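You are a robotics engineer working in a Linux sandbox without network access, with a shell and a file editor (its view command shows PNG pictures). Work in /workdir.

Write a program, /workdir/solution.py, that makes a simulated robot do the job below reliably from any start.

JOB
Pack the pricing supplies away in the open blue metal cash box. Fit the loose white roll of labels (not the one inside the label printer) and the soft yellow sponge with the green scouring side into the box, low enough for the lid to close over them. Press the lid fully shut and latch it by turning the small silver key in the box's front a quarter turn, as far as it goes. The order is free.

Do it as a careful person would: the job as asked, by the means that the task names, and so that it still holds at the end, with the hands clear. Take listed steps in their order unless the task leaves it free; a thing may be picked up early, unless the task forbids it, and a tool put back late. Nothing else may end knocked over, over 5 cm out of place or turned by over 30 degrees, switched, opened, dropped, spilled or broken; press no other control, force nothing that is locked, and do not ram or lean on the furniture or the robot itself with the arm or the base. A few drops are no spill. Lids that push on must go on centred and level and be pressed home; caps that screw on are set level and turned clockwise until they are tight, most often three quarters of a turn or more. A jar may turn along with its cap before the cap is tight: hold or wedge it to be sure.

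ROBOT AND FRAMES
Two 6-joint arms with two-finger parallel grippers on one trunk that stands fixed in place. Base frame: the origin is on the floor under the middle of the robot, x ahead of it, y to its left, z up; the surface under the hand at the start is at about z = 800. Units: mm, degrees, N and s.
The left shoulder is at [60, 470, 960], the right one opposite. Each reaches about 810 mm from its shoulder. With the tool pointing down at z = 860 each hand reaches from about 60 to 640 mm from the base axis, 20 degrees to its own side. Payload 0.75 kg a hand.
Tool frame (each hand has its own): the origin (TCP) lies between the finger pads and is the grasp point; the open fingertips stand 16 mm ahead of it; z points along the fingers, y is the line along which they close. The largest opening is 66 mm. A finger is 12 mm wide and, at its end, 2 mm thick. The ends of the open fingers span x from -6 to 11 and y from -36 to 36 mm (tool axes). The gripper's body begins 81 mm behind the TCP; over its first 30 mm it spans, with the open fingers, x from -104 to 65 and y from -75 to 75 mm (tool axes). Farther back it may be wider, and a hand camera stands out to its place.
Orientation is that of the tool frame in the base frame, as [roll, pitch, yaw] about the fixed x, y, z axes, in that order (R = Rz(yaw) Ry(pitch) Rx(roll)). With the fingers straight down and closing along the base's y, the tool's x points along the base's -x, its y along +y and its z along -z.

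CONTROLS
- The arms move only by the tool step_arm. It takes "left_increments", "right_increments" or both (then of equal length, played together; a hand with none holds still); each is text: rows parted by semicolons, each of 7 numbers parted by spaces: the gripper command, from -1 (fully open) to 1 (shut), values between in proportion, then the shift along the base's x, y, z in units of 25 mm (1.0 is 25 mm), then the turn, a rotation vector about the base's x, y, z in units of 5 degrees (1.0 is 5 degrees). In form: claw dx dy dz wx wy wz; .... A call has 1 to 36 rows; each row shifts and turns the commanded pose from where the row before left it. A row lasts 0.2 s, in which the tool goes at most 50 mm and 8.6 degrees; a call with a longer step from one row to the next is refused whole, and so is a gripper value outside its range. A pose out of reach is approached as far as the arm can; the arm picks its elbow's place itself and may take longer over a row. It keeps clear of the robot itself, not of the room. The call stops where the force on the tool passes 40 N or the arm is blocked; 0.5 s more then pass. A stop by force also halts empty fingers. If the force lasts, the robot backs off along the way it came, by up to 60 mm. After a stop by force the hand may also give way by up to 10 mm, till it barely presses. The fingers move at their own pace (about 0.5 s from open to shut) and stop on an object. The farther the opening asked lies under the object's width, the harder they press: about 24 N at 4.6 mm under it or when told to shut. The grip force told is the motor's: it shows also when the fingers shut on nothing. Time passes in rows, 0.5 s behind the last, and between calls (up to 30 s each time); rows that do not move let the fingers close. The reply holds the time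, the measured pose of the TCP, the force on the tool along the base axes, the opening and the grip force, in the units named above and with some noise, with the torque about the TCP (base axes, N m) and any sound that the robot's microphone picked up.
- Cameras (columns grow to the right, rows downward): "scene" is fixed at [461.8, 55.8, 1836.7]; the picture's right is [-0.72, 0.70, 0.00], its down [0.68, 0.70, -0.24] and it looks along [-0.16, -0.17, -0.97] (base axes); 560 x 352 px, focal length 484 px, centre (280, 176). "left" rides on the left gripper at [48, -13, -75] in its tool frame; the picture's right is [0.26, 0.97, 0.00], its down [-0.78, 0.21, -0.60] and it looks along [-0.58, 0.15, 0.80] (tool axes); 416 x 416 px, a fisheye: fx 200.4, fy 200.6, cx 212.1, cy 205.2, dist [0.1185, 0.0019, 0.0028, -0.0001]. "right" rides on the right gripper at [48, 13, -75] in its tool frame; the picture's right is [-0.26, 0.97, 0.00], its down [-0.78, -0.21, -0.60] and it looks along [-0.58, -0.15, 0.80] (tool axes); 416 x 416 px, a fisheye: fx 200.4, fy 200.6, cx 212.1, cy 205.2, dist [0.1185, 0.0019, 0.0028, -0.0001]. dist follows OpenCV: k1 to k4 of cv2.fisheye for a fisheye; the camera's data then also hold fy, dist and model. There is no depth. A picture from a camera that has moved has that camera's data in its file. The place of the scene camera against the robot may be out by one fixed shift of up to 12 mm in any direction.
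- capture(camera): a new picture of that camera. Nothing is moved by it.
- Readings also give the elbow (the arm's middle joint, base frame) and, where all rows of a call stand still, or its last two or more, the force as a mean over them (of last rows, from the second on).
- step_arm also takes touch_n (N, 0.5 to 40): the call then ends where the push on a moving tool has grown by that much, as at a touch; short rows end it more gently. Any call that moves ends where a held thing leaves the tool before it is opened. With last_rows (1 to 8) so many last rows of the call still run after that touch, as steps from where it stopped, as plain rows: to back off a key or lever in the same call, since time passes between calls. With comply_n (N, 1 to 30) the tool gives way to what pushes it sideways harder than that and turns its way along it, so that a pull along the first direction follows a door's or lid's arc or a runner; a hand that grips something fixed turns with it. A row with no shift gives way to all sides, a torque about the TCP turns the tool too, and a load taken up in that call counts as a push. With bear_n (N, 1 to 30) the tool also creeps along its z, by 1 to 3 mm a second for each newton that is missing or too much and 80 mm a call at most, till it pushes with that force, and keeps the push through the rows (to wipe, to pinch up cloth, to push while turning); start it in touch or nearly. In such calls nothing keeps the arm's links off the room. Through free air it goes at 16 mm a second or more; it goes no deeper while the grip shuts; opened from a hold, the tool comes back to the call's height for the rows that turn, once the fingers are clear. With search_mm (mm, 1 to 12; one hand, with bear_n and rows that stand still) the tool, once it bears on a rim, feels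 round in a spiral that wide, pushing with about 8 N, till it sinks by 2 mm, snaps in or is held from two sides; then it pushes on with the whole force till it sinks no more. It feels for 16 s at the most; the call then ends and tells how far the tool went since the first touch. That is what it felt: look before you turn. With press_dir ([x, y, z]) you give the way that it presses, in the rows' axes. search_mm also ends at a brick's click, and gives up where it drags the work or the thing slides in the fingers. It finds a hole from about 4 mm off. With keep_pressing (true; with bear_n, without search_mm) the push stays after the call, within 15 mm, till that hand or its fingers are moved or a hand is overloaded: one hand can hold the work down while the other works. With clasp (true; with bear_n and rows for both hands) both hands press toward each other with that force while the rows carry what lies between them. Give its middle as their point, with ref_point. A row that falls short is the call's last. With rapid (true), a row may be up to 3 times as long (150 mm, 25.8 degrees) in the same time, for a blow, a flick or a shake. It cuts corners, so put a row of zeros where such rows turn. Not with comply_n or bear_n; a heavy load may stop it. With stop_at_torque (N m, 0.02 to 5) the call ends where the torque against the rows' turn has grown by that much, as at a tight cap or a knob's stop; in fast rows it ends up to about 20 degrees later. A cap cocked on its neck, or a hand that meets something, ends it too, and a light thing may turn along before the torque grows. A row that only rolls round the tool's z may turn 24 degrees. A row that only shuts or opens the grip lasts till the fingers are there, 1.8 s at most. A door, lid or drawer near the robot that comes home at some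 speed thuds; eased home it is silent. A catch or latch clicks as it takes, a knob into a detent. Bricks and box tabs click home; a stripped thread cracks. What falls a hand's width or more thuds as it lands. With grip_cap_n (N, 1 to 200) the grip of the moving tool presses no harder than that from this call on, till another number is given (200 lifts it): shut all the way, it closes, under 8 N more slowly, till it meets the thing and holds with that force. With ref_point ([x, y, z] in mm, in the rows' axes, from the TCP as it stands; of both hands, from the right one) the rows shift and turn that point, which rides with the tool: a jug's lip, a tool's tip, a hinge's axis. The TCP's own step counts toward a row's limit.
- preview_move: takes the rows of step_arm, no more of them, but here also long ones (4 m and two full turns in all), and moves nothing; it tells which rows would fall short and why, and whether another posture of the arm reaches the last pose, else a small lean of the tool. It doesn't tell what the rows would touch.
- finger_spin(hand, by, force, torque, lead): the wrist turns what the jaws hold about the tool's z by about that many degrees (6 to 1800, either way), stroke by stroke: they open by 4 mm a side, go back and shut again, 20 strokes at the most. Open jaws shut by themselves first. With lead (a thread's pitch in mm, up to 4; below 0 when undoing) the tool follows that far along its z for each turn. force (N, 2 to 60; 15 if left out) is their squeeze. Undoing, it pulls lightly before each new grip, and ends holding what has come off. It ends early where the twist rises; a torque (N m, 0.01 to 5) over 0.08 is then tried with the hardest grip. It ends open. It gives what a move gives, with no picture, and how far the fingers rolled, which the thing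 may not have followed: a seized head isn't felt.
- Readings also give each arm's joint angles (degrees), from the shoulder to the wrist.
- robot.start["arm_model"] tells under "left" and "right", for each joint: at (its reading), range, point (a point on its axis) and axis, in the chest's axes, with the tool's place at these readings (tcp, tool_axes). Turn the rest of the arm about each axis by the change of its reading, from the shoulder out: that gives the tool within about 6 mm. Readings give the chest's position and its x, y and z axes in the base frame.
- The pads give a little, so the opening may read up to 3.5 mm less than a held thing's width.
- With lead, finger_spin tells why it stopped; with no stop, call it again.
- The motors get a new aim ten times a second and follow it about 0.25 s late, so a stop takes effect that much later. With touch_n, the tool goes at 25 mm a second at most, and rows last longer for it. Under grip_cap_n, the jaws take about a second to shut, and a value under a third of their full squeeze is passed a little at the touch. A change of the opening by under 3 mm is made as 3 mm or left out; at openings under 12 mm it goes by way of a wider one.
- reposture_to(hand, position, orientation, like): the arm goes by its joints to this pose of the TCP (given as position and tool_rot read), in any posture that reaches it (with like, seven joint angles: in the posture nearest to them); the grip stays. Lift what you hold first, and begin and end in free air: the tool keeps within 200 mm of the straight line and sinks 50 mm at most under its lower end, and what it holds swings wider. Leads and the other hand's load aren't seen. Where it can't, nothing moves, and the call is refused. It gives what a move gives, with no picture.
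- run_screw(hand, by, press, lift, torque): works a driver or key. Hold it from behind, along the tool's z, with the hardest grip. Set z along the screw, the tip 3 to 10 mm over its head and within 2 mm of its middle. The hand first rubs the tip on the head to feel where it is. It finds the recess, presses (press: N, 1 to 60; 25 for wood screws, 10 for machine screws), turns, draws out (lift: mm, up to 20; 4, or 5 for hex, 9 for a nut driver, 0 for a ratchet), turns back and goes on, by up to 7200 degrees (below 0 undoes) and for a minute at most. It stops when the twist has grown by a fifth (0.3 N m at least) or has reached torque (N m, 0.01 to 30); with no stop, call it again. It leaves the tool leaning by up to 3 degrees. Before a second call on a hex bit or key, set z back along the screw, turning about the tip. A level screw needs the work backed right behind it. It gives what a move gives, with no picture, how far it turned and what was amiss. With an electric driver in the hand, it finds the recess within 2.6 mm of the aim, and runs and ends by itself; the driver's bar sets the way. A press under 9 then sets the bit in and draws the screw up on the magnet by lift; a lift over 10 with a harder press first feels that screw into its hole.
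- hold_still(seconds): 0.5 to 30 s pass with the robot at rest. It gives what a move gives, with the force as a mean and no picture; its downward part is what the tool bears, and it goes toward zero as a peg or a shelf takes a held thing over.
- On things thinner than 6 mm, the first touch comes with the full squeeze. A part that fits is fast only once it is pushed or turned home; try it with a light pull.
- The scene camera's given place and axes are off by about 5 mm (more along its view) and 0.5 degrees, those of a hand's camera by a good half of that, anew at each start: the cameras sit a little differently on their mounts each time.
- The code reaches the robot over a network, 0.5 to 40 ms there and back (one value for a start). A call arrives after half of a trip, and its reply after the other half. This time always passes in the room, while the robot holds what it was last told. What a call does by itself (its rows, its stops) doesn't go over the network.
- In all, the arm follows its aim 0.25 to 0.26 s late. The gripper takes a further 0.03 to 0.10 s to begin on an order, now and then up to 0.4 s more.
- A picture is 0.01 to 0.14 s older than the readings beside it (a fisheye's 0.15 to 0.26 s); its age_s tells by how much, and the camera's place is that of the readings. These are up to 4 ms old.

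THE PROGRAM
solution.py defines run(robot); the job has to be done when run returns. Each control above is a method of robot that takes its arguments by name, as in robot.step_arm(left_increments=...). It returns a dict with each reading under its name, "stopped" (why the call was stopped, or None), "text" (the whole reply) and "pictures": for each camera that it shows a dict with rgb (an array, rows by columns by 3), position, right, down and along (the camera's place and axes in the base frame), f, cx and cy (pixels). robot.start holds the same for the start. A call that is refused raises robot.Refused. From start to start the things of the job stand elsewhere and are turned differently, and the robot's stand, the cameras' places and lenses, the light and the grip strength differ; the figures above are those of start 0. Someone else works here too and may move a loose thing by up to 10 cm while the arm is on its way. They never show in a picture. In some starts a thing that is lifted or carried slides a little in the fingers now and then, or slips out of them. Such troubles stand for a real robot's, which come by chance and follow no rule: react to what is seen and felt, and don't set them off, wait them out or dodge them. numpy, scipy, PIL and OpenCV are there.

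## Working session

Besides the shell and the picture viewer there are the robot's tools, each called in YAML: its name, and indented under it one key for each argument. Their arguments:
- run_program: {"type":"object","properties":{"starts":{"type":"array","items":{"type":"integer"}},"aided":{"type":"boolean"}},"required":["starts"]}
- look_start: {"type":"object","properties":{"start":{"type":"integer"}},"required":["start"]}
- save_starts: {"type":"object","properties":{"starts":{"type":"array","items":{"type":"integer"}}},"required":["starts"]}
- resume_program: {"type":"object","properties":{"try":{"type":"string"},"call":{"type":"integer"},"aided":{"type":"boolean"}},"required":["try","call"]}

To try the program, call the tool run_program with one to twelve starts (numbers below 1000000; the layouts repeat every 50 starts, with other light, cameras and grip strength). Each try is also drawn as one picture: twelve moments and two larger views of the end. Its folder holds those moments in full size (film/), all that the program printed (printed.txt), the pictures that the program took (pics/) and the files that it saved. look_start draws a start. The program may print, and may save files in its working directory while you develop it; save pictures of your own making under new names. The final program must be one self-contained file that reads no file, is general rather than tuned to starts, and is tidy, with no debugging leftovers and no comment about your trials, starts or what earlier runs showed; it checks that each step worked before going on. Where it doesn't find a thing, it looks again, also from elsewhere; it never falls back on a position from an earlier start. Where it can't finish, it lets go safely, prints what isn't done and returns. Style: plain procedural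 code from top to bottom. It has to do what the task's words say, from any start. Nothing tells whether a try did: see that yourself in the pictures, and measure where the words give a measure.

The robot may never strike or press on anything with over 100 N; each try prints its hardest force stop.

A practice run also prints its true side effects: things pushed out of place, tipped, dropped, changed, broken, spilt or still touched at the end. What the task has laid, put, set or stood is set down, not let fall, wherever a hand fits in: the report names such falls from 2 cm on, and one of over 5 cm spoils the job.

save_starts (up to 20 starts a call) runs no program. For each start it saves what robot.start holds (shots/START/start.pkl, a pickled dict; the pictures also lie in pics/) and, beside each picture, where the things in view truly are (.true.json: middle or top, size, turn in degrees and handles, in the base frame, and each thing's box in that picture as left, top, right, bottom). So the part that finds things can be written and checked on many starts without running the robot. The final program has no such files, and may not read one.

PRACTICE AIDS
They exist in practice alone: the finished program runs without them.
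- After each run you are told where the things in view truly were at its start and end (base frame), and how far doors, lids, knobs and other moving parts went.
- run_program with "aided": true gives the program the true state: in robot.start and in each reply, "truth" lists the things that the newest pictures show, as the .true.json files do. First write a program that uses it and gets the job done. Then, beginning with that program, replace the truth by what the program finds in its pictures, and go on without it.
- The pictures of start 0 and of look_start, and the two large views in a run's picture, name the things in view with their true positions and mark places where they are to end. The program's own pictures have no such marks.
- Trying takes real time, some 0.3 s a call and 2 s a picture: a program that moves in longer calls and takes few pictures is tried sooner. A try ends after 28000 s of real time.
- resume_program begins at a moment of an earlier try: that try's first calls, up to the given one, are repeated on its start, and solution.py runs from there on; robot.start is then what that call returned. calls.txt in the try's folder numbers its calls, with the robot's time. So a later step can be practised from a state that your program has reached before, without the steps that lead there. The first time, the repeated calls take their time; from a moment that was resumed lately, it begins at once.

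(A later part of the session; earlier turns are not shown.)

```bash
cd /workdir; ls; ls dev; wc -l dev/p*.py solution.py; cat dev/b.sh
```

```text
dev
pics
runs
shots
solution.py
start0
a.png
b.sh
base.py
c.py
ds.pkl
e1.py
e10.py
e12.py
e13.py
e14.py
e15.py
e16.py
e17.py
e2.py
e3.py
e4.py
e5.py
e6.py
e7.py
e8.py
e9.py
e9c.py
e_common.py
ed.py
geo.py
jump.py
lib.py
logger.py
ly.py
m_left_0.png
m_left_12.png
m_left_24.png
m_right_0.png
m_right_12.png
m_right_24.png
m_scene_0.png
m_scene_12.png
m_scene_24.png
mklib.sh
mont.py
old
p1_core.py
p2_arm.py
p3_see.py
p4_things.py
p5_plan.py
p6_find.py
p7_pack.py
p8_lid.py
p9_key.py
p9_run.py
replay.py
s.py
sg.py
sheet.py
sp.py
summ.py
t1.py
t10.py
t11.py
t12.py
t13.py
t14.py
t15.py
t16.py
t17.py
t18.py
t19.py
t2.py
t20.py
t21.py
t22.py
t23.py
t24.py
t25.py
t26.py
t27.py
t28.py
t29.py
t3.py
t4.py
t5.py
t6.py
t7.py
t8.py
t9.py
tl.py
v2.py
v_core.py
vw.py
   257 dev/p1_core.py
   218 dev/p2_arm.py
   118 dev/p3_see.py
   151 dev/p4_things.py
   221 dev/p5_plan.py
   143 dev/p6_find.py
   134 dev/p7_pack.py
    72 dev/p8_lid.py
    97 dev/p9_key.py
    60 dev/p9_run.py
  1543 solution.py
  3014 total
#!/bin/bash
cd /workdir; cat dev/p[0-9]_*.py > dev/lib.py; cat dev/lib.py "$@" dev/logger.py > solution.py
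```

```bash
cd /workdir/dev; cat p1_core.py p2_arm.py p3_see.py
```

```text
import numpy as np
import cv2
from scipy.spatial.transform import Rotation

TABLE = 800.0
UP = np.array([0.0, 0.0, 1.0])

# Box frame: origin on the table under its middle, x toward the hinge, y to the left.
BOX_X, BOX_Y, BOX_H, HINGE_H, LID_H, LID_OPEN = 85.0, 125.0, 52.0, 53.0, 30.0, 105.0
KEY = np.array([-108.0, 0.0, 27.0])
KEY_END = 116.0  # the hand rolls past the key's stop by the play of its grip
ROLL_R, ROLL_H, CORE_R = 29.0, 62.0, 12.0
SPONGE = np.array([46.5, 31.5, 31.0])  # half its length, half its width, its height
FLOOR = 3.0
CARRY = dict(roll=88.0, sponge=100.0)  # how high each is lifted to pass over the box's wall
SQUEEZE = dict(roll=20, sponge=9)
TRIES = 8


# ---------------------------------------------------------------- geometry

def unit(v):
    v = np.asarray(v, float)
    return v / (np.linalg.norm(v, axis=-1, keepdims=True) + 1e-12)


def turn(degrees):
    return cv2.Rodrigues(np.radians(np.asarray(degrees, float)))[0]


def turn_of(R):
    return np.degrees(Rotation.from_matrix(R).as_rotvec())


def frame(p=(0, 0, 0), R=None):
    T = np.eye(4)
    T[:3, 3] = p
    if R is not None:
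        T[:3, :3] = R
    return T


def inv(T):
    return frame(-T[:3, :3].T @ T[:3, 3], T[:3, :3].T)


def apply(T, points):
    return np.asarray(points, float) @ T[:3, :3].T + T[:3, 3]


def nudge(x):
    return frame(x[:3], turn(x[3:6]))


def axes(z, y):
    z = unit(z)
    y = unit(np.asarray(y, float) - z * np.dot(y, z))
    return np.column_stack([np.cross(y, z), y, z])


def flat(x, y, yaw, z=TABLE):
    return frame([x, y, z], turn([0, 0, yaw]))


def yaw_of(v):
    return np.degrees(np.arctan2(v[1], v[0]))


def lid_frame(angle):
    """Lid in the box frame: origin on the hinge, the shut lid lies along -x."""
    return frame([BOX_X, 0, HINGE_H], turn([0, angle, 0]))


# ---------------------------------------------------------------- pictures

def camera_frame(pic):
    u, _, v = np.linalg.svd(np.column_stack([pic["right"], pic["down"], pic["along"]]))
    return frame(pic["position"], u @ v)


def project(pic, X):
    if pic.get("model") == "fisheye":
        r = np.hypot(X[..., 0], X[..., 1]) + 1e-9
        t = np.minimum(np.arctan2(r, X[..., 2]), 1.7)
        k = pic["dist"]
        s = t * (1 + k[0] * t**2 + k[1] * t**4 + k[2] * t**6 + k[3] * t**8) / r
    else:
        s = 1 / np.maximum(X[..., 2], 1.0)
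    return np.stack([pic["cx"] + pic["f"] * X[..., 0] * s,
                     pic["cy"] + pic.get("fy", pic["f"]) * X[..., 1] * s], -1)


def rays(pic, uv):
    uv = np.asarray(uv, float)
    x = (uv[..., 0] - pic["cx"]) / pic["f"]
    y = (uv[..., 1] - pic["cy"]) / pic.get("fy", pic["f"])
    if pic.get("model") != "fisheye":
        return unit(np.stack([x, y, np.ones_like(x)], -1))
    d = np.hypot(x, y) + 1e-9
    t, k = d.copy(), pic["dist"]
    for _ in range(8):
        t -= ((t * (1 + k[0] * t**2 + k[1] * t**4 + k[2] * t**6 + k[3] * t**8) - d)
              / (1 + 3 * k[0] * t**2 + 5 * k[1] * t**4 + 7 * k[2] * t**6 + 9 * k[3] * t**8))
    return np.stack([x / d * np.sin(t), y / d * np.sin(t), np.cos(t)], -1)


def on_level(pic, camera, uv, z):
    d = rays(pic, uv) @ camera[:3, :3].T
    return camera[:3, 3] + d * ((z - camera[2, 3]) / np.minimum(d[..., 2], -1e-3))[..., None]


def sample(image, uv):
    uv = np.asarray(uv, np.float32)
    shape = uv.shape[:-1]
    uv = uv.reshape(-1, shape[-1], 2)
    out = cv2.remap(image, uv[..., 0], uv[..., 1], cv2.INTER_LINEAR, borderMode=cv2.BORDER_CONSTANT)
    return out.reshape(shape + image.shape[2:])


def prepare(pic):
    """Adds the colour measures that the searches use."""
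    rgb = cv2.GaussianBlur(pic["rgb"].astype(np.float32), (0, 0), 0.6)
    r, g, b = rgb[..., 0], rgb[..., 1], rgb[..., 2]
    view = dict(pic, smooth=rgb, camera=camera_frame(pic))
    view["blue"] = np.clip(((b - g - 0.5 * np.abs(g - r)) / (b + 25) - 0.09) / 0.22, 0, 1)
    view["green"] = np.clip(((g - np.maximum(r, b)) / (g + 15) - 0.07) / 0.18, 0, 1)
    view["yellow"] = np.clip(((np.minimum(r, g) - b) / (g + 25) - 0.15) / 0.2, 0, 1) \
        * np.clip(((g + 3) / (r + 3) - 0.72) / 0.08, 0, 1)
    view["free"] = np.zeros(r.shape, np.float32)
    view["free"][2:-2, 2:-2] = 1
    if pic.get("model") == "fisheye":
        rows, cols = np.indices(r.shape)
        view["free"][np.hypot(cols - pic["cx"], rows - pic["cy"]) > 232] = 0
    return view


def cover(view, points, grow=0):
    """Mask of the convex hull of points given in the camera frame."""
    points = np.asarray(points, float)
    pairs = np.linspace(points[:, None], points[None, :], 5).reshape(-1, 3)
    hull = cv2.convexHull(np.clip(project(view, pairs), -3000, 3000).astype(np.float32))
    mask = np.zeros(view["free"].shape, np.uint8)
    cv2.fillConvexPoly(mask, np.int32(np.round(hull)), 1)
    if grow:
        mask = cv2.dilate(mask, cv2.getStructuringElement(cv2.MORPH_ELLIPSE, (2 * grow + 1,) * 2))
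    return mask > 0


# ---------------------------------------------------------------- fitting outlines

def find_edges(view, measure, uv, normal, reach):
    """Along each outward normal: where the measure drops, to a fraction of a pixel."""
    t = np.arange(-reach - 4, reach + 4.01, 0.5)
    line = uv[:, None] + t[None, :, None] * normal[:, None]
    values, free = sample(measure, line), sample(view["free"], line)
    total = np.cumsum(np.pad(values, ((0, 0), (1, 0))), 1)
    k = np.arange(8, len(t) - 8)
    drop = (total[:, k] - total[:, k - 5] - total[:, k + 6] + total[:, k + 1]) / 5
    usable = np.minimum(np.minimum(free[:, k - 5], free[:, k + 5]), free[:, k]) > 0.99
    best = np.argmax(drop * usable * np.exp(-0.5 * (t[k] / reach) ** 2), 1)
    rows = np.arange(len(uv))
    strength = (drop * usable)[rows, best]
    fine = np.arange(-3, 3.01, 0.5)
    colours = sample(view["smooth"], uv[:, None] + (t[k][best][:, None] + fine)[..., None] * normal[:, None])
    way = colours[:, :3].mean(1) - colours[:, -3:].mean(1)
    slope = np.maximum(-np.diff(np.einsum("ijk,ik->ij", colours, unit(way)), axis=1), 0) ** 2 + 1e-9
    offset = t[k][best] + (slope * (fine[1:] - 0.25)).sum(1) / slope.sum(1)
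    return offset, strength, sample(view["free"], uv[None])[0] > 0.99


def fit_outline(view, measure, outline, place, x, doubt, reaches, least=0.25):
    """Moves a model till its outline lies on the picture's edges.

    outline(x) gives model points, points a little along the outline and points inside it;
    place(x, points) takes them to the camera frame. doubt is the spread or covariance of x.
    """
    size = len(x)
    x = np.append(np.asarray(x, float), 0.0)  # the last value is the blur's shift of all edges
    prior, doubt = x.copy(), np.asarray(doubt, float)
    trust = np.diag(np.append(np.zeros(size), 4.0))
    trust[:size, :size] = np.linalg.inv(doubt if doubt.ndim == 2 else np.diag(doubt**2))
    failed = dict(x=prior[:size], share=0.0, count=0)
    for reach in reaches:
        points, ahead, inside = outline(x[:size])
        if len(points) < 8:
            return failed
        uv = project(view, place(x[:size], points))
        along = unit(project(view, place(x[:size], ahead)) - uv)
        normal = np.stack([along[:, 1], -along[:, 0]], 1)
        outward = (normal * (uv - project(view, place(x[:size], inside)))).sum(1) > 0
        normal *= np.where(outward, 1, -1)[:, None]
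        offset, strength, seen = find_edges(view, measure, uv, normal, reach)
        good = strength > least
        if good.sum() < 8:
            return failed
        goal, normal, points = (uv + offset[:, None] * normal)[good], normal[good], points[good]

        def misses(x):
            return ((project(view, place(x[:size], points)) - goal) * normal).sum(1) + x[size]

        scale = max(0.7, reach / 4)
        for _ in range(4):
            miss = misses(x)
            J = np.stack([misses(x + 0.01 * e) - miss for e in np.eye(size + 1)], 1) / 0.01
            w = 1 / (1 + (miss / (1.5 * scale)) ** 2) ** 2 / (2.0 * scale) ** 2
            H = J.T @ (J * w[:, None]) + trust
            x = x - np.linalg.solve(H, J.T @ (w * miss) + trust @ (x - prior))
    near = np.abs(misses(x)) < 1.3
    return dict(x=x[:size], share=near.sum() / max(seen.sum(), near.sum(), 1), count=int(near.sum()),
                cov=np.linalg.inv(H)[:size, :size], edges=goal[near])


def block_outline(low, high, eye, step=6.0):
    """Outline of a block seen from eye, both in the block's frame."""
    low, high = np.asarray(low, float), np.asarray(high, float)
    points, ahead = [], []
    for a in range(3):
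        b, c = (a + 1) % 3, (a + 2) % 3
        for vb, faces_b in ((low[b], eye[b] < low[b]), (high[b], eye[b] > high[b])):
            for vc, faces_c in ((low[c], eye[c] < low[c]), (high[c], eye[c] > high[c])):
                if faces_b != faces_c:
                    s = np.arange(low[a] + 3, high[a] - 2.9, step)
                    p = np.zeros((len(s), 3))
                    p[:, a], p[:, b], p[:, c] = s, vb, vc
                    points.append(p)
                    ahead.append(p + np.eye(3)[a])
    if not points:
        return np.zeros((3, 0, 3))
    points = np.vstack(points)
    return np.array([points, np.vstack(ahead), points + unit((low + high) / 2 - points)])


def corners(low, high):
    return np.array([[x, y, z] for x in (low[0], high[0]) for y in (low[1], high[1]) for z in (low[2], high[2])])


def hits_block(low, high, eye, ways):
    ways = np.where(np.abs(ways) < 1e-9, 1e-9, ways)
    a, b = (np.asarray(low) - eye) / ways, (np.asarray(high) - eye) / ways
    leave = np.maximum(a, b).min(-1)
    return (np.minimum(a, b).max(-1) < leave) & (leave > 0)


def box_blocks(angle):
    return [(np.eye(4), np.array([-BOX_X, -BOX_Y, 0]), np.array([BOX_X, BOX_Y, BOX_H])),
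            (lid_frame(angle), np.array([-2 * BOX_X, -BOX_Y, 0]), np.array([0, BOX_Y, LID_H]))]


def box_outline(eye, angle):
    """Outline of body and lid together, in the box frame."""
    blocks, parts = box_blocks(angle), []
    for (T, low, high), (other, other_low, other_high) in (blocks, blocks[::-1]):
        part = apply(T, block_outline(low, high, apply(inv(T), eye)))
        beyond = apply(inv(other), 3 * part[0] - 2 * part[2])
        other_eye = apply(inv(other), eye)
        parts.append(part[:, ~hits_block(other_low, other_high, other_eye, beyond - other_eye)])
    return np.concatenate(parts, 1)


# ---------------------------------------------------------------- the arms

HANDS = ("left", "right")
JOINTS = [0, 1, 3, 4, 5, 6]
FRICTION = np.array([0.12, 1.0, 0.38, 0.15, 0.12, 0.15])  # degrees by which a joint trails its aim
TOOL_AXES = np.array([[0.0, 0, 1], [0, 1, 0], [-1, 0, 0]])
TIP = np.array([3.0, 0.0, 16.0])  # the middle of the fingers' end, in the tool frame
X, Y, Z = np.eye(3)

arms = {}
world = {}


class Trouble(Exception):
    """A step did not work out."""


def set_up(robot):
    """The belief holds, for each arm, 6 joint offsets, 4 sags and 3 camera turns; then the box's pose."""
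    world.clear()
    arm_doubt = [1.2, 0.7, 0.7, 2.0, 2.0, 2.2, 0.05, 0.1, 0.4, 0.4, 0.3, 0.3, 0.3]
    world.update(robot=robot, lid=LID_OPEN, things={}, settled=set(), scene_shift=np.zeros(3), belief=np.zeros(30),
                 cov=np.diag(np.square(arm_doubt * 2 + [15.0, 15.0, 1.5, 2.0])))
    for index, hand in enumerate(HANDS):
        model = robot.start["arm_model"][hand]
        shoulder, elbow, wrist = np.array(model["point"])[[1, 3, 5]]
        upper, fore = elbow - shoulder, wrist - elbow
        side = 1 if hand == "right" else -1
        eye = np.array([-0.577, -0.153 * side, 0.8025])
        across = np.array([-0.256 * side, 0.9667, 0.0])
        arms[hand] = dict(
            side=side, part=slice(13 * index, 13 * index + 13), limits=np.array(model["range"])[JOINTS],
            shoulder=shoulder + robot.start["chest position"], upper=np.linalg.norm(upper),
            fore=np.linalg.norm(fore), hand=np.linalg.norm(model["tcp"] - wrist),
            crank=model["at"][3] - np.degrees(np.arccos(unit(upper) @ unit(fore))),
            nominal=frame([48.2, 12.8 * side, -75.5], axes(eye, np.cross(eye, across))), mounts=[],
            aim=read_frame(robot.start, hand), droop=np.zeros(6), way=np.zeros(6), grip=-1.0, load=None, tuned=False)
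        arms[hand]["mount"] = arms[hand]["nominal"]
    take_readings(robot.start)


def read_frame(reply, hand):
    return frame(reply[hand + "_position"],
                 Rotation.from_euler("xyz", reply[hand + "_tool_rot"], degrees=True).as_matrix())


def take_readings(reply):
    for hand, arm in arms.items():
        told = np.array(reply[hand + "_joint angles"])[JOINTS]
        q = inverse(hand, read_frame(reply, hand), told)
        arm["q"] = q if q is not None and np.abs(q - told).max() < 1 else told
        arm["width"] = reply[hand + "_width"]
        arm["force"] = np.array(reply.get(hand + "_mean force", reply[hand + "_force"]))
    return reply


def forward(hand, q):
    """Tool frame, elbow, wrist and the joints' axes at these angles."""
    arm = arms[hand]
    swing = turn(Z * arm["side"] * q[0])
    elbow = arm["shoulder"] + arm["upper"] * (swing @ turn(Y * (q[1] - 90 + arm["crank"])))[:, 0]
    fore = swing @ turn(Y * (q[1] + q[2] - 90))
    wrist = elbow + arm["fore"] * fore[:, 0]
    rolled = fore @ turn(X * arm["side"] * q[3])
    R = rolled @ turn(Y * q[4]) @ turn(X * arm["side"] * q[5]) @ TOOL_AXES
    hinges = np.array([Z * arm["side"], swing[:, 1], swing[:, 1], fore[:, 0] * arm["side"],
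                       rolled[:, 1], R[:, 2] * arm["side"]])
    return frame(wrist + arm["hand"] * R[:, 2], R), elbow, wrist, hinges


def inverse(hand, T, like=None):
    arm = arms[hand]
    d = T[:3, 3] - arm["hand"] * T[:3, 2] - arm["shoulder"]
    a, b, span = arm["upper"], arm["fore"], np.linalg.norm(d)
    if not 20 < span < a + b:
        return None
    bend = np.degrees(np.arccos((span**2 - a**2 - b**2) / (2 * a * b)))
    rise = np.degrees(np.arcsin(d[2] / span) + np.arccos((span**2 + a**2 - b**2) / (2 * a * span)))
    first = [arm["side"] * yaw_of(d), 90 - arm["crank"] - rise, bend + arm["crank"]]
    W = (turn(Z * yaw_of(d)) @ turn(Y * (first[1] + first[2] - 90))).T @ T[:3, :3] @ TOOL_AXES.T
    last = np.degrees([arm["side"] * np.arctan2(W[1, 0], -W[2, 0]), np.arccos(np.clip(W[0, 0], -1, 1)),
                       arm["side"] * np.arctan2(W[0, 1], W[0, 2])])
    options = np.array([first + list(last), first + list(last * [1, -1, 1] + [180, 0, 180])])
    options[:, [3, 5]] = (options[:, [3, 5]] + 180) % 360 - 180
    return options[0 if like is None else np.argmin(np.abs(options - like).sum(1))]


def joint_errors(hand, q, belief):
    """By how much the links lie off the motors' angles: offsets, and sag under the arm's weight."""
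    values = belief[arms[hand]["part"]]
    T, elbow, wrist, hinges = forward(hand, q)
    shoulder, palm = arms[hand]["shoulder"], 0.6 * wrist + 0.4 * T[:3, 3]
    moments = np.array([1.3 * (elbow - shoulder) / 2 + (elbow + wrist) / 2 + 1.1 * palm - 2.1 * shoulder,
                        (wrist - elbow) / 2 + 1.1 * (palm - elbow), 1.1 * (palm - wrist), 1.1 * (palm - wrist)])
    torques = (np.cross(moments, -0.0098 * Z) * hinges[1:5]).sum(1)
    return values[:6] + np.concatenate([[0], values[6:10] * (torques - [6.5, 2.5, 0, 0]), [0]])


def tool(hand, q=None, belief=None):
    """Where the tool truly is."""
    q = arms[hand]["q"] if q is None else q
    return forward(hand, q + joint_errors(hand, q, world["belief"] if belief is None else belief))[0]


def angles_for(hand, T):
    """Motor angles that truly bring the tool to T; None where the arm can't take them well."""
    q = inverse(hand, T)
    if q is None:
        return None
    q = q - joint_errors(hand, q, world["belief"])
    low, high = arms[hand]["limits"].T
    return q if np.all(q > low + 4) and np.all(q < high - 4) and q[2] > 28 and q[4] > 10 else None


def send(hand, aims, rest, **options):
    arm, rows = arms[hand], []
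    for aim in aims:
        shift = aim[:3, 3] - arm["aim"][:3, 3]
        twist = turn_of(aim[:3, :3] @ arm["aim"][:3, :3].T)
        parts = int(max(np.linalg.norm(shift) / 48, np.linalg.norm(twist) / 8.2)) + 1
        rows += [[arm["grip"], *(shift / 25 / parts), *(twist / 5 / parts)]] * parts
        arm["aim"] = aim
    rows += [[arm["grip"], 0, 0, 0, 0, 0, 0]] * rest
    calls = (len(rows) - 1) // 36 + 1
    for chunk in np.array_split(np.array(rows), calls):
        text = "; ".join(" ".join("%.4f" % value for value in row) for row in chunk)
        reply = take_readings(world["robot"].step_arm(**{hand + "_increments": text}, **options))
        if reply["stopped"]:
            break
    if reply["stopped"]:
        arm["aim"], arm["way"] = read_frame(reply, hand), np.zeros(6)
    return reply


def follow(hand, path, free=True, rest=1, again=2, **options):
    """Drives through motor angles, leading each joint by its friction.

    In a stretched arm the friction alone can read as a great force, so there a stop is not taken at once.
    """
    arm, aims = arms[hand], []
    mark = arm["q"].copy()
    for q in path:
        moved = np.abs(q - mark) > 0.12
        arm["way"] = np.where(moved, np.sign(q - mark), arm["way"])
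        mark = np.where(moved, q, mark)
        aims.append(forward(hand, q + arm["droop"] + arm["way"] * FRICTION)[0])
    reply = send(hand, aims, rest, **options)
    if again and "force" in (reply["stopped"] or "") and arm["q"][2] < 55:
        reached = np.argmin(np.abs(np.array(path) - arm["q"]).sum(1))
        return follow(hand, path[min(reached + 1, len(path) - 1):], free, rest, again - 1, **options)
    if free and not reply["stopped"]:
        miss = path[-1] - arm["q"]
        if abs(arm["q"][4]) < 25:  # with a nearly straight wrist only the sum of its two rolls tells
            miss[[3, 5]] = (miss[3] + miss[5]) / 2
        arm["droop"] = np.clip(arm["droop"] + miss, -5, 5)
    return reply


def between(A, B, step):
    """Poses on the straight way from A to B, step mm apart at most."""
    twist = turn_of(B[:3, :3] @ A[:3, :3].T)
    count = int(max(np.linalg.norm(B[:3, 3] - A[:3, 3]) / step, np.linalg.norm(twist) / min(6, step / 2))) + 1
    return [frame(A[:3, 3] + (B[:3, 3] - A[:3, 3]) * t, turn(twist * t) @ A[:3, :3])
            for t in np.arange(1, count + 1) / count]


def path_through(hand, poses):
    path = [angles_for(hand, T) for T in poses]
    if any(q is None for q in path) or np.abs(np.diff(path, axis=0)).max(initial=0) > 60:
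        return None
    return path


def line(hand, goals, step=15.0, **options):
    """Straight moves through the goals."""
    poses = [tool(hand)]
    for goal in goals:
        poses += between(poses[-1], goal, step)
    path = path_through(hand, poses[1:])
    if path is None:
        raise Trouble("the %s arm can't reach that far" % hand)
    return follow(hand, path, **options)


def settle(hand, goal, within=1.2, tries=4):
    for _ in range(tries):
        if np.linalg.norm(tool(hand)[:3, 3] - goal[:3, 3]) < within:
            break
        line(hand, [goal])


def set_fingers(hand, width, force=200):
    """Opens or shuts to this width; a stop on the way is tried again."""
    arm = arms[hand]
    arm["grip"], aim = 1 - width / 33, arm["aim"]
    for _ in range(3):
        if not send(hand, [] if arm["aim"] is aim else [aim], 3, grip_cap_n=force)["stopped"]:
            break


def shifted(T, shift):
    return frame(T[:3, 3] + shift, T[:3, :3])


def tip_at(point, R):
    return frame(np.asarray(point, float) - R @ TIP, R)


def raise_hand(hand, rise):
    """Goes up, and toward the shoulder too where straight up is out of reach."""
    inward = unit((arms[hand]["shoulder"] - tool(hand)[:3, 3]) * [1, 1, 0])
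    for back in (0, 15, 30, 50):
        goal = shifted(tool(hand), rise * Z + back * inward)
        if angles_for(hand, goal) is not None:
            break
    return line(hand, [goal], 10)


# ---------------------------------------------------------------- seeing the fingers and the box

FINGER_NEAR = [(-6.6, -30), (-2.5, 16.0), (8.1, 15.7), (24.4, -30)]  # x, z of the open finger's outline
FINGER_FAR = [(-10.7, -30), (-1.5, 14.2), (8.5, 14.2), (22.4, -30)]


def measure_mount(hand, view):
    """Finds from the open fingers' outline how the camera sits on the hand."""
    arm, parts = arms[hand], []
    for shape, y in ((FINGER_NEAR, 33 * arm["side"]), (FINGER_FAR, -33 * arm["side"])):
        c = np.array([[x, y, z] for x, z in shape])
        for a, b, t in ((c[0], c[1], np.linspace(0, 0.93, 14)), (c[1], c[2], np.linspace(0.25, 0.75, 5)),
                        (c[3], c[2], np.linspace(0, 0.9, 14))):
            p = a + (b - a) * t[:, None]
            parts.append([p, p + unit(b - a), p + unit(c.mean(0) - p)])
    outline = np.concatenate(parts, 1)
    dark = np.clip((105 - view["smooth"].max(2)) / 45, 0, 1) * (1 - view["blue"])
    fit = fit_outline(view, dark, lambda x: outline, lambda x, p: apply(inv(shifted(arm["nominal"], x)), p),
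                      np.zeros(3), [3, 3, 3], (14, 14, 8, 4, 2, 2))
    if fit["share"] > 0.7:
        arm["mounts"].append(fit["x"])
        arm["mount"] = shifted(arm["nominal"], np.median(arm["mounts"], 0))


def finger_blocks(width):
    """Corner points of the fingers and their carriages, in the tool frame."""
    blocks = []
    for s in (1, -1):
        blocks.append([[x, s * (width / 2 + y), z] for x, y, z in (
            (-2, 0, 16), (8, 0, 16), (8, 2, 16), (-2, 2, 16), (-13, 0, -56), (30, 0, -56), (30, 22, -50), (-13, 22, -50))])
        blocks.append([[x, s * (width / 2 + y), z] for x in (-12, 33) for y in (0, 32) for z in (-52, -80)])
    return np.array(blocks)


def eye_frame(hand, belief):
    """The hand's pose as its camera has it; the camera itself is this times the mount."""
    return tool(hand, None, belief) @ frame(R=turn(belief[arms[hand]["part"]][10:]))


def look(camera, pic=None):
    view = prepare(pic or world["robot"].capture(camera=camera)["pictures"][camera])
    view["hand"] = camera if camera in HANDS else None
    hidden = view["smooth"].max(2) < 60
    if view["hand"]:
        arm = arms[camera]
        if arm["width"] > 65 and len(arm["mounts"]) < 7:
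            measure_mount(camera, view)
        view["camera"] = eye_frame(camera, world["belief"]) @ arm["mount"]
        hidden = np.any([cover(view, apply(inv(arm["mount"]), block), 7)
                         for block in finger_blocks(arm["width"])], 0) & (view["smooth"].max(2) < 110)
        if arm["load"]:
            view["free"][cover(view, apply(inv(arm["mount"]), arm["load"]["points"][::2]), 14)] = 0
    else:
        view["camera"] = shifted(view["camera"], world["scene_shift"])
    view["free"][hidden & (view["blue"] < 0.5) & (view["green"] < 0.5)] = 0
    return view


def box_frame(belief=None):
    x, y, yaw, rise = (world["belief"] if belief is None else belief)[26:]
    return flat(x, y, yaw, TABLE + rise)


def search_box(view):
    """Lays the box over the picture's blue at many places and turns; gives the best as x, y, yaw."""
    across = np.linspace(-BOX_Y + 6, BOX_Y - 6, 9)
    body = [[x, y, BOX_H] for x in np.linspace(-BOX_X + 6, BOX_X - 6, 7) for y in across]
    lid = [[-a, y, LID_H / 2] for a in np.linspace(20, 2 * BOX_X - 6, 5) for y in across]
    points = np.vstack([body, apply(lid_frame(world["lid"]), lid)])
    votes = cv2.GaussianBlur((view["blue"] - 0.4) * view["free"], (0, 0), 1.5)
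    places = np.mgrid[300:721:10, -350:351:10, 0:1].reshape(3, -1).T
    best, to_camera = (0.15, None), inv(view["camera"])
    for yaw in np.arange(-30, 31, 5):
        scores = sample(votes, project(view, apply(to_camera, places[:, None] + apply(flat(0, 0, yaw), points)))).mean(1)
        if scores.max() > best[0]:
            best = (scores.max(), [*places[scores.argmax(), :2], yaw])
    return best[1]


def fit_box_from_above(view, guess):
    def outline(x):
        return box_outline(apply(inv(flat(*x)), view["camera"][:3, 3]), world["lid"])

    return fit_outline(view, view["blue"], outline, lambda x, p: apply(inv(view["camera"]) @ flat(*x), p),
                       [*guess, box_frame()[2, 3]], [30, 30, 10, 1 if world["scene_shift"].any() else 15],
                       (12, 8, 5, 3, 3))


def doubt_box(spread, yaw_spread):
    world["cov"][[26, 27, 28], [26, 27, 28]] += np.square([spread, spread, yaw_spread])


def sight_box(view):
    """Fits the box in a hand's picture, and learns from it the box's place and the arm's errors."""
    hand, belief, cov = view["hand"], world["belief"], world["cov"]
    mount = arms[hand]["mount"]

    def seen_from_box(belief):
        return inv(box_frame(belief)) @ eye_frame(hand, belief)

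    expected = seen_from_box(belief)
    changes = [inv(expected) @ seen_from_box(belief + 0.01 * e) for e in np.eye(len(belief))]
    J = np.array([[*T[:3, 3], *turn_of(T[:3, :3])] for T in changes]).T / 0.01
    spread = J @ cov @ J.T + np.diag(np.square([1.5] * 3 + [0.4] * 3))
    fit = max((fit_outline(view, view["blue"],
                           lambda x: box_outline((expected @ nudge(x) @ mount)[:3, 3], world["lid"]),
                           lambda x, p: apply(inv(expected @ nudge(x) @ mount), p), np.zeros(6), spread, reaches)
               for reaches in ((30, 30, 20, 12, 6, 3, 3), (12, 8, 5, 3, 3))), key=lambda fit: fit["count"])
    if fit["share"] < 0.6 or fit["count"] < 40 or fit["x"] @ np.linalg.solve(spread, fit["x"]) > 60:
        return None
    gain = cov @ J.T @ np.linalg.inv(spread)
    world["belief"] = belief + gain @ fit["x"]
    world["cov"] = cov - gain @ (spread - fit["cov"]) @ gain.T
    eye = eye_frame(hand, world["belief"])
    view["camera"] = eye @ mount
    return eye @ inv(expected @ nudge(fit["x"]))
```

```bash
cd /workdir/dev; cat p4_things.py p5_plan.py
```

```text
# ---------------------------------------------------------------- seeing the roll and the sponge

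def new_thing(pose, half, height, tip, shape):
    """Its frame lies under its middle; tip is the height at which the fingertips take it."""
    return dict(pose=pose, half=np.array(half), height=height, tip=tip, shape=shape)


def around(point, reach):
    return point[0] - reach, point[0] + reach, point[1] - reach, point[1] + reach


def overhead(view, z, window, step):
    """Points on a level within window (x from, x to, y from, y to), and their pixels."""
    grid = np.mgrid[window[0]:window[1]:step, window[2]:window[3]:step, z:z + 1][..., 0].transpose(1, 2, 0)
    return grid, project(view, apply(inv(view["camera"]), grid))


def offsets(step, reach=75):
    count = int(reach / step)
    return np.mgrid[-count:count + 1, -count:count + 1] * float(step)


def mean_over(image, mask):
    return cv2.filter2D(image, -1, (mask / mask.sum()).astype(np.float32))


def circle(radius, z, count=36):
    a = np.linspace(0, 2 * np.pi, count, endpoint=False)
    return np.array([np.column_stack([r * np.cos(a + da), r * np.sin(a + da), np.full(count, z)])
                     for r, da in ((radius, 0), (radius, 0.05), (radius - 1, 0))])


def find_standing_roll(view, window, floor):
    """A dark core in an even white ring that is brighter than its surroundings."""
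    grid, uv = overhead(view, floor + ROLL_H, window, 3)
    white, r = sample(view["smooth"].min(2), uv), np.hypot(*offsets(3, 45))
    ring = (r > 17) & (r < 25)
    level = mean_over(white, ring) + 10
    score = (cv2.erode(white, ring.astype(np.uint8)) - mean_over(white, r < 8)) / level
    score *= np.clip((level / (mean_over(white, (r > 33) & (r < 45)) + 10) - 0.95) / 0.2, 0, 1)
    best = np.unravel_index(score.argmax(), score.shape)
    if score[best] < (0.35 if view["hand"] else 0.65):
        return None
    dark = np.clip(1 - view["smooth"].min(2) / level[best], 0, 1)
    fit = fit_outline(dict(view, free=np.ones_like(dark)), dark, lambda x: circle(CORE_R, ROLL_H),
                      lambda x, p: apply(inv(view["camera"]), p + [x[0], x[1], floor]),
                      grid[best][:2], [8, 8], (6, 3, 2), 0.15)
    return new_thing(flat(*fit["x"], 0, floor), [ROLL_R, ROLL_R], ROLL_H, 24, "round") if fit["share"] > 0.6 else None


def lying_outline(eye):
    """Outline of a roll that lies along x, seen from eye."""
    def at(x, a):
        return np.column_stack(np.broadcast_arrays(x, ROLL_R * np.cos(a), ROLL_R * (1 + np.sin(a))))

    toward, spread = np.arctan2(eye[2] - ROLL_R, eye[1]), np.arccos(ROLL_R / np.hypot(eye[2] - ROLL_R, eye[1]))
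    a, x, parts = np.linspace(-np.pi, np.pi, 36), np.linspace(3 - ROLL_H / 2, ROLL_H / 2 - 3, 14), []
    for s in (1, -1):
        rim, edge = toward + a[(np.abs(a) < spread) != (s * eye[0] > ROLL_H / 2)], toward + s * spread
        parts += [[at(s * ROLL_H / 2, rim), at(s * ROLL_H / 2, rim + 0.05)], [at(x, edge), at(x + 1, edge)]]
    points, ahead = np.concatenate(parts, 1)
    return np.array([points, ahead, points + unit([0, 0, ROLL_R] - points)])


def find_lying_roll(view, window, floor):
    """An even patch, paler than all around it, that has the outline of a roll on its side."""
    pale = np.log(view["smooth"].min(2) + 20)
    grid, uv = overhead(view, floor + ROLL_R + 5, window, 3)
    image, r = sample(pale, uv), np.hypot(*offsets(3, 60))
    level = mean_over(image, r < 16)
    score = mean_over(np.clip(cv2.erode(image, (r < 18).astype(np.uint8))
                              - cv2.dilate(level, ((r > 56) & (r < 60)).astype(np.uint8)), -0.5, 0.2), r < 12)
    fits = []
    for _ in range(5):
        peak = grid[np.unravel_index(score.argmax(), score.shape)]
        score[np.linalg.norm(grid - peak, axis=2) < 30] = -1
        fits += [fit_outline(view, pale, lambda x: lying_outline(apply(inv(flat(*x, floor)), view["camera"][:3, 3])),
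                             lambda x, p: apply(inv(view["camera"]) @ flat(*x, floor), p), [*peak[:2], yaw],
                             [12, 12, 20], (30, 30, 16, 8, 4, 2) if view["hand"] else (8, 8, 4, 2, 2), 0.06)
                 for yaw in range(0, 180, 30)]
    fit = max(fits, key=lambda fit: fit["share"] * (fit["count"] > 30))
    if fit["share"] < 0.78 or fit["count"] <= 30:
        return None
    return new_thing(flat(*fit["x"], floor), [ROLL_H / 2, ROLL_R], 2 * ROLL_R, 20, "lying")


def find_roll(view, window, floor):
    roll = find_standing_roll(view, window, floor) or find_lying_roll(view, window, floor)
    if roll and gap_to_things(apply(roll["pose"], [[0, 0, 15]]), "roll") < 0:  # it has landed on the sponge
        floor += SPONGE[2]
        return find_standing_roll(view, window, floor) or find_lying_roll(view, window, floor)
    return roll


def search_block(view, measure, window, z, half):
    """The place and turn at which a rectangle is best filled, with little around it."""
    grid, uv = overhead(view, z, window, 4)
    free, image = sample(view["free"], uv), sample(measure * view["free"], uv)
    u, v = offsets(4)
    best = (0.0, None)
    for yaw in range(0, 180, 10):
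        c, s = np.cos(np.radians(yaw)), np.sin(np.radians(yaw))
        out = np.maximum(np.abs(c * u + s * v) - half[0], np.abs(c * v - s * u) - half[1])
        inside, around = out < -2, (out > 4) & (out < 16)
        score = (mean_over(image, inside) / np.maximum(mean_over(free, inside), 0.7)
                 - 1.2 * mean_over(image, around) / np.maximum(mean_over(free, around), 0.5))
        if score.max() > best[0]:
            best = (score.max(), [*grid[np.unravel_index(score.argmax(), score.shape)][:2], yaw])
    return best


def fit_sponge(view, measure, guess, floor, half, height):
    """Fits the block; its worth tells how well it covers the coloured patch and how much of its outline is found."""
    low, high = [-half[0], -half[1], 2], [*half, height]
    fit = fit_outline(view, measure, lambda x: block_outline(low, high, apply(inv(flat(*x)), view["camera"][:3, 3]), 4.0),
                      lambda x, p: apply(inv(view["camera"]) @ flat(*x), p), [*guess, floor], [12, 12, 10, 2],
                      (24, 12, 8, 4, 3) if view["hand"] else (8, 5, 3, 3))
    points, patch = apply(inv(view["camera"]) @ flat(*fit["x"]), corners(low, high)), measure > 0.35
    inside, near = (cover(view, points, grow) & (view["free"] > 0) for grow in (0, 20 if view["hand"] else 8))
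    overlap = (inside & patch).sum() / ((inside | near & patch).sum() + 1)
    shape, tip, bonus = ("flat", 8, 0.1) if height == SPONGE[2] else ("on edge", height - 25, 0)
    return dict(new_thing(flat(*fit["x"][:3], floor), half, height, tip, shape), worth=overlap + 0.5 * fit["share"] + bonus)


def find_sponge(view, window, floor):
    """A green or yellow block. Where it stands on an edge, its frame has the green side toward y."""
    measure = np.maximum(view["green"], view["yellow"])
    length, width, thick = SPONGE
    fits = []
    for top in (view["green"], measure):
        score, guess = search_block(view, top, window, floor + thick - 4, (length, width))
        if score > 0.5:
            fits.append(fit_sponge(view, measure, guess, floor, (length, width), thick))
            if fits[-1]["worth"] > 1.35:
                return fits[-1]
    for half, height in (((length, thick / 2), 2 * width), ((width, thick / 2), 2 * length)):
        score, guess = search_block(view, measure, window, floor + height / 2, (width, 20))
        if score > 0.5:
            grid, uv = overhead(view, floor + height / 2, around(guess, 75), 3)
            middle = np.average(grid[..., :2], (0, 1), sample(measure, uv)[..., None] * np.ones(2) + 1e-9)
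            fits += [fit_sponge(view, measure, [*middle, yaw], floor, half, height) for yaw in range(0, 180, 20)]
    sponge = max(fits, key=lambda fit: fit["worth"], default=None)
    if sponge is None or sponge["worth"] < 0.95:
        return None
    if sponge["shape"] == "on edge":
        top = [[[x, y, sponge["height"]] for x in range(-20, 21, 5)] for y in (12, -12)]
        before, behind = sample(view["yellow"], project(view, apply(inv(view["camera"]) @ sponge["pose"], top))).mean(1)
        sponge["pose"] = sponge["pose"] @ flat(0, 0, 180 * (before > behind), 0)
    return sponge


# ---------------------------------------------------------------- keeping clear

def cage(*rings):
    """Points on the edges of a body given by its cross-sections (x from, x to, y from, y to, z)."""
    rings = np.array([[[x0, y0, z], [x1, y0, z], [x1, y1, z], [x0, y1, z]] for x0, x1, y0, y1, z in rings], float)
    starts = np.vstack([*rings, *rings[:-1]])
    ends = np.vstack([*np.roll(rings, 1, 1), *rings[1:]])
    return np.vstack([np.linspace(a, b, int(np.linalg.norm(b - a) / 9) + 2)[:-1] for a, b in zip(starts, ends)]
                     + [rings[-1]])


FINGER = cage((-2, 8, 0, 2, 16), (-6, 14, 0, 9, -2), (-22, 31, 0, 25, -42), (-18, 28, 0, 25, -76))
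BODY = np.vstack([cage((-23, 23, -76, 76, -76), (-23, 23, -76, 76, -97)),
                  cage((30, 66, -23, 23, -72), (30, 66, -23, 23, -90)),
                  cage((-112, -62, -24, 24, -100), (-112, -35, -24, 24, -135)),
                  cage((-35, 30, -25, 25, -90), (-35, 35, -35, 35, -220))])


def hand_points(width):
    finger = FINGER + Y * width / 2
    return np.vstack([finger, finger * [1, -1, 1], BODY])


def block_gap(points, low, high):
    out = np.maximum(np.asarray(low) - points, points - np.asarray(high))
    return (np.linalg.norm(np.maximum(out, 0), axis=1) + np.minimum(out.max(1), 0)).min()


def thing_points(thing):
    """Points on a thing's outside, in its own frame."""
    if thing["shape"] == "round":
        return np.vstack([circle(ROLL_R, z, 20)[0] for z in (0, ROLL_H)])
    x, y = thing["half"]
    return cage((-x, x, -y, y, 0), (-x, x, -y, y, thing["height"]))


def gap_to_things(points, but=None):
    return min([block_gap(apply(inv(thing["pose"]), points), [*-thing["half"], 0], [*thing["half"], thing["height"]])
                for name, thing in world["things"].items() if name != but] + [100.0])


def gap_to_box(points):
    points = apply(inv(box_frame()), points)
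    out = np.abs(points[:, :2]) - [BOX_X, BOX_Y]
    beside = np.linalg.norm(np.maximum(out, 0), axis=1) - np.minimum(out.max(1) + 2, 0)
    walls = np.hypot(beside, np.maximum(points[:, 2] - BOX_H, 0)).min()
    lid = block_gap(apply(inv(lid_frame(world["lid"])), points), [-2 * BOX_X - 8, -BOX_Y, 0], [0, BOX_Y, LID_H])
    return min(walls, lid, block_gap(points, KEY - 13, KEY + [23, 13, 13]))


def room(T, width, but=None):
    """The gripper's least distance from the box, the things and, but for its fingers, the table."""
    points = apply(T, hand_points(width))
    return min(gap_to_box(points), gap_to_things(points, but), apply(T, BODY)[:, 2].min() - box_frame()[2, 3])


def clutter_under(T):
    """How much of the gripper would stand before other coloured things in the scene's picture."""
    view = world["scene"]
    points = apply(T, hand_points(66))
    return sample(view["clutter"], project(view, apply(inv(view["camera"]), points))[None]).mean()


def strain(hand, poses):
    """Grows as the arm nears its limits at one of these poses; infinite where it can't reach."""
    path = [angles_for(hand, T) for T in poses]
    if any(q is None for q in path) or np.abs(np.diff(path, axis=0)).max(initial=0) > 120:
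        return np.inf
    return max(np.maximum([52 - q[2], 44 - q[2], 30 - q[4], q[4] - 108, abs(q[3]) - 120, abs(q[5]) - 120], 0)
               @ [0.4, 1.5, 0.5, 0.3, 0.2, 0.2] for q in path)


def rest_pose(hand):
    return frame([240, -400 * arms[hand]["side"], 1060], axes(-Z, Y))


def travel(hand, goal):
    """Goes through free air by the simplest route that keeps clear of the box and high over the table."""
    arm, start = arms[hand], tool(hand)
    points, step = hand_points(arm["width"]), 20.0 if arm["load"] else 35.0

    def gaps(T):
        placed = apply(T, points)
        load = gap_to_box(apply(T, arm["load"]["points"])) + 9 if arm["load"] else 100
        return np.array([gap_to_box(placed), placed[:, 2].min() - TABLE - 62, load])

    ends = [(T[:3, 3], gaps(T) - 4) for T in (start, goal)]

    def spare(T):
        needed = np.min([gap + 0.15 * np.linalg.norm(T[:3, 3] - p) for p, gap in ends] + [[25] * 3], 0)
        return (gaps(T) - needed).min()

    middle, best = frame([270, -220 * arm["side"], 1040], axes(-Z, Y)), (-np.inf, None)
    leave = [[]] + [[shifted(start, way)] for way in (50 * Z, -70 * start[:3, 2], [-50, 0, 100])]
    arrive = [[]] + [[shifted(goal, way)] for way in (50 * Z, -70 * goal[:3, 2], [-50, 0, 100])]
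    for stops in sorted((a + via + b for via in ([], [middle]) for a in leave for b in arrive), key=len):
        postures = [arm["q"]] + [angles_for(hand, T) for T in stops + [goal]]
        if any(q is None for q in postures):
            continue
        path = []
        for a, b in zip(postures, postures[1:]):
            length = np.linalg.norm(np.diff([tool(hand, q)[:3, 3] for q in np.linspace(a, b, 5)], axis=0), axis=1).sum()
            path += list(np.linspace(a, b, int(max(length, 5 * np.abs(b - a).max()) / step) + 2)[1:])
        least = min(spare(tool(hand, q)) for q in path)
        if least > best[0]:
            best = (least, path)
        if least >= 0:
            break
    if best[0] < -10:
        raise Trouble("the %s arm finds no free way" % hand)
    reply = follow(hand, best[1], rest=2)
    if reply["stopped"]:
        raise Trouble("the %s arm was stopped: %s" % (hand, reply["stopped"]))


def park(hand):
    if np.linalg.norm(tool(hand)[:3, 3] - rest_pose(hand)[:3, 3]) > 40:
        travel(hand, rest_pose(hand))


# ---------------------------------------------------------------- planning a carry

def grips_for(thing):
    """Ways to hold the thing, each as a cost and the tool in the thing's frame.

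    A sponge that lies flat is as wide as the fingers open, so it is taken across a corner.
    """
    for tilt in (0, 12, 24, 34, 44):
        for side in (1, -1):
            if thing["shape"] == "flat":
                back = unit([-1, side, 0])
                point, cost = [-48, 33 * side, 0] - 17 * back, 0.4 * tilt + 1.5 * max(0, tilt - 24)
                across = np.cross(back, Z)
            else:
                back, point, cost, across = -X, np.zeros(3), 0.4 * tilt + 6 * (side < 0), Y * side
            slope = np.tan(np.radians(tilt))
            yield cost, tip_at(point + thing["tip"] * Z - 12 * slope * back, axes(-Z - slope * back, across))


def hover(thing, grip, above):
    """The gripping pose raised till the fingertips are this far above the thing."""
    return shifted(grip, Z * (thing["height"] - thing["tip"] + above))


def inside_box(thing, pose):
    """By how much a thing at this pose (in the box frame) keeps off the walls and the lock."""
    points = apply(pose, thing_points(thing))
    lock = block_gap(points * [1, 1, 0], [-BOX_X, -22, 0], [-BOX_X + 26, 22, 0])
    return min((np.array([BOX_X, BOX_Y]) - 2 - np.abs(points[:, :2])).min(), lock)


def tightness(gap):
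    return 0.25 * max(0, 23 - gap) ** 2


def best_pick(hand, name, grip):
    """The cost and the thing's frame for the best way to take it with this grip."""
    thing, options = world["things"][name], []
    outward = yaw_of(thing["pose"][:3, 3] - arms[hand]["shoulder"])
    is_round = thing["shape"] == "round"
    for yaw in range(0, 360, 20 if is_round else 180):
        pose = thing["pose"] @ flat(0, 0, yaw, 0)
        T = pose @ grip
        cost = strain(hand, [T, hover(thing, T, 70), shifted(T, CARRY[name] * Z)])
        if np.isfinite(cost):
            cost += 0.5 * tightness(min(room(T, 66, name), room(hover(thing, T, 10), 66, name)))
            cost += 80 * clutter_under(T) + 3 * abs(np.sin(np.radians(yaw_of(pose[:3, 0]) - outward))) * is_round
            cost += 0.03 * np.linalg.norm(turn_of(T[:3, :3] @ rest_pose(hand)[:3, :3].T))
            options.append((cost, yaw, pose))
    return min(options)[::2] if options else (np.inf, None)


def spots_in_box(name):
    """Places for the thing in either half of the box, in the box frame, each with a cost."""
    thing, box = world["things"][name], box_frame()
    for x, aside, side in np.mgrid[-32:25:14, 24:85:12, -1:2:2].reshape(3, -1).T:
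        for yaw in range(-180, 180, 15):
            spot = flat(x, aside * side, yaw, FLOOR)
            margin = min(inside_box(thing, spot), gap_to_things(apply(box @ spot, thing_points(thing)), name))
            if margin > 10:
                yield spot, max(0, 22 - margin) + 0.1 * max(0, 60 - aside)


def spots_on_table(name):
    """Free places before the box, best where both hands reach. A sponge on edge is leant there to lie down flat."""
    thing, box = world["things"][name], box_frame()
    foot = frame([0, -thing["half"][1], 0])
    leant, lying = (foot @ nudge([0, 0, 0, angle * (thing["shape"] == "on edge"), 0, 0]) @ inv(foot) for angle in (40, 90))
    for x, y, yaw in np.mgrid[-250:-169:20, -180:181:30, -180:180:20].reshape(3, -1).T:
        pose = flat(box[0, 3] + x, y, yaw, box[2, 3])
        points = apply(pose @ lying, thing_points(thing))
        if points[:, 0].min() > 230 and min(gap_to_box(points) - 35, gap_to_things(points, name)) > 30:
            yield inv(box) @ pose @ leant, 0.05 * abs(y - box[1, 3]) + 0.5 * max(0, abs(y) - 60)


def best_place(hand, name, grip, spots):
    """The cost and the spot for the best way to set the thing down with this grip."""
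    options = []
    for spot, cost in spots:
        T = box_frame() @ spot @ grip
        if inverse(hand, shifted(T, CARRY[name] * Z)) is not None:
            cost += strain(hand, [T, shifted(T, CARRY[name] * Z)])
            if np.isfinite(cost):
                cost += tightness(min(room(T, 66, name), room(shifted(T, CARRY[name] * Z), 66, name)))
                options.append((cost, len(options), spot))
    return min(options)[::2] if options else (np.inf, None)


def best_carry(name, spots):
    """The cost, the hand and the grip with which the thing is best brought to one of the spots."""
    best = (np.inf, None, None)
    for grip_cost, grip in grips_for(world["things"][name]):
        for hand in HANDS:
            cost = grip_cost + best_pick(hand, name, grip)[0]
            if cost < best[0]:
                cost += best_place(hand, name, grip, spots)[0]
            if cost < best[0]:
                best = (cost, hand, grip)
    return best
```

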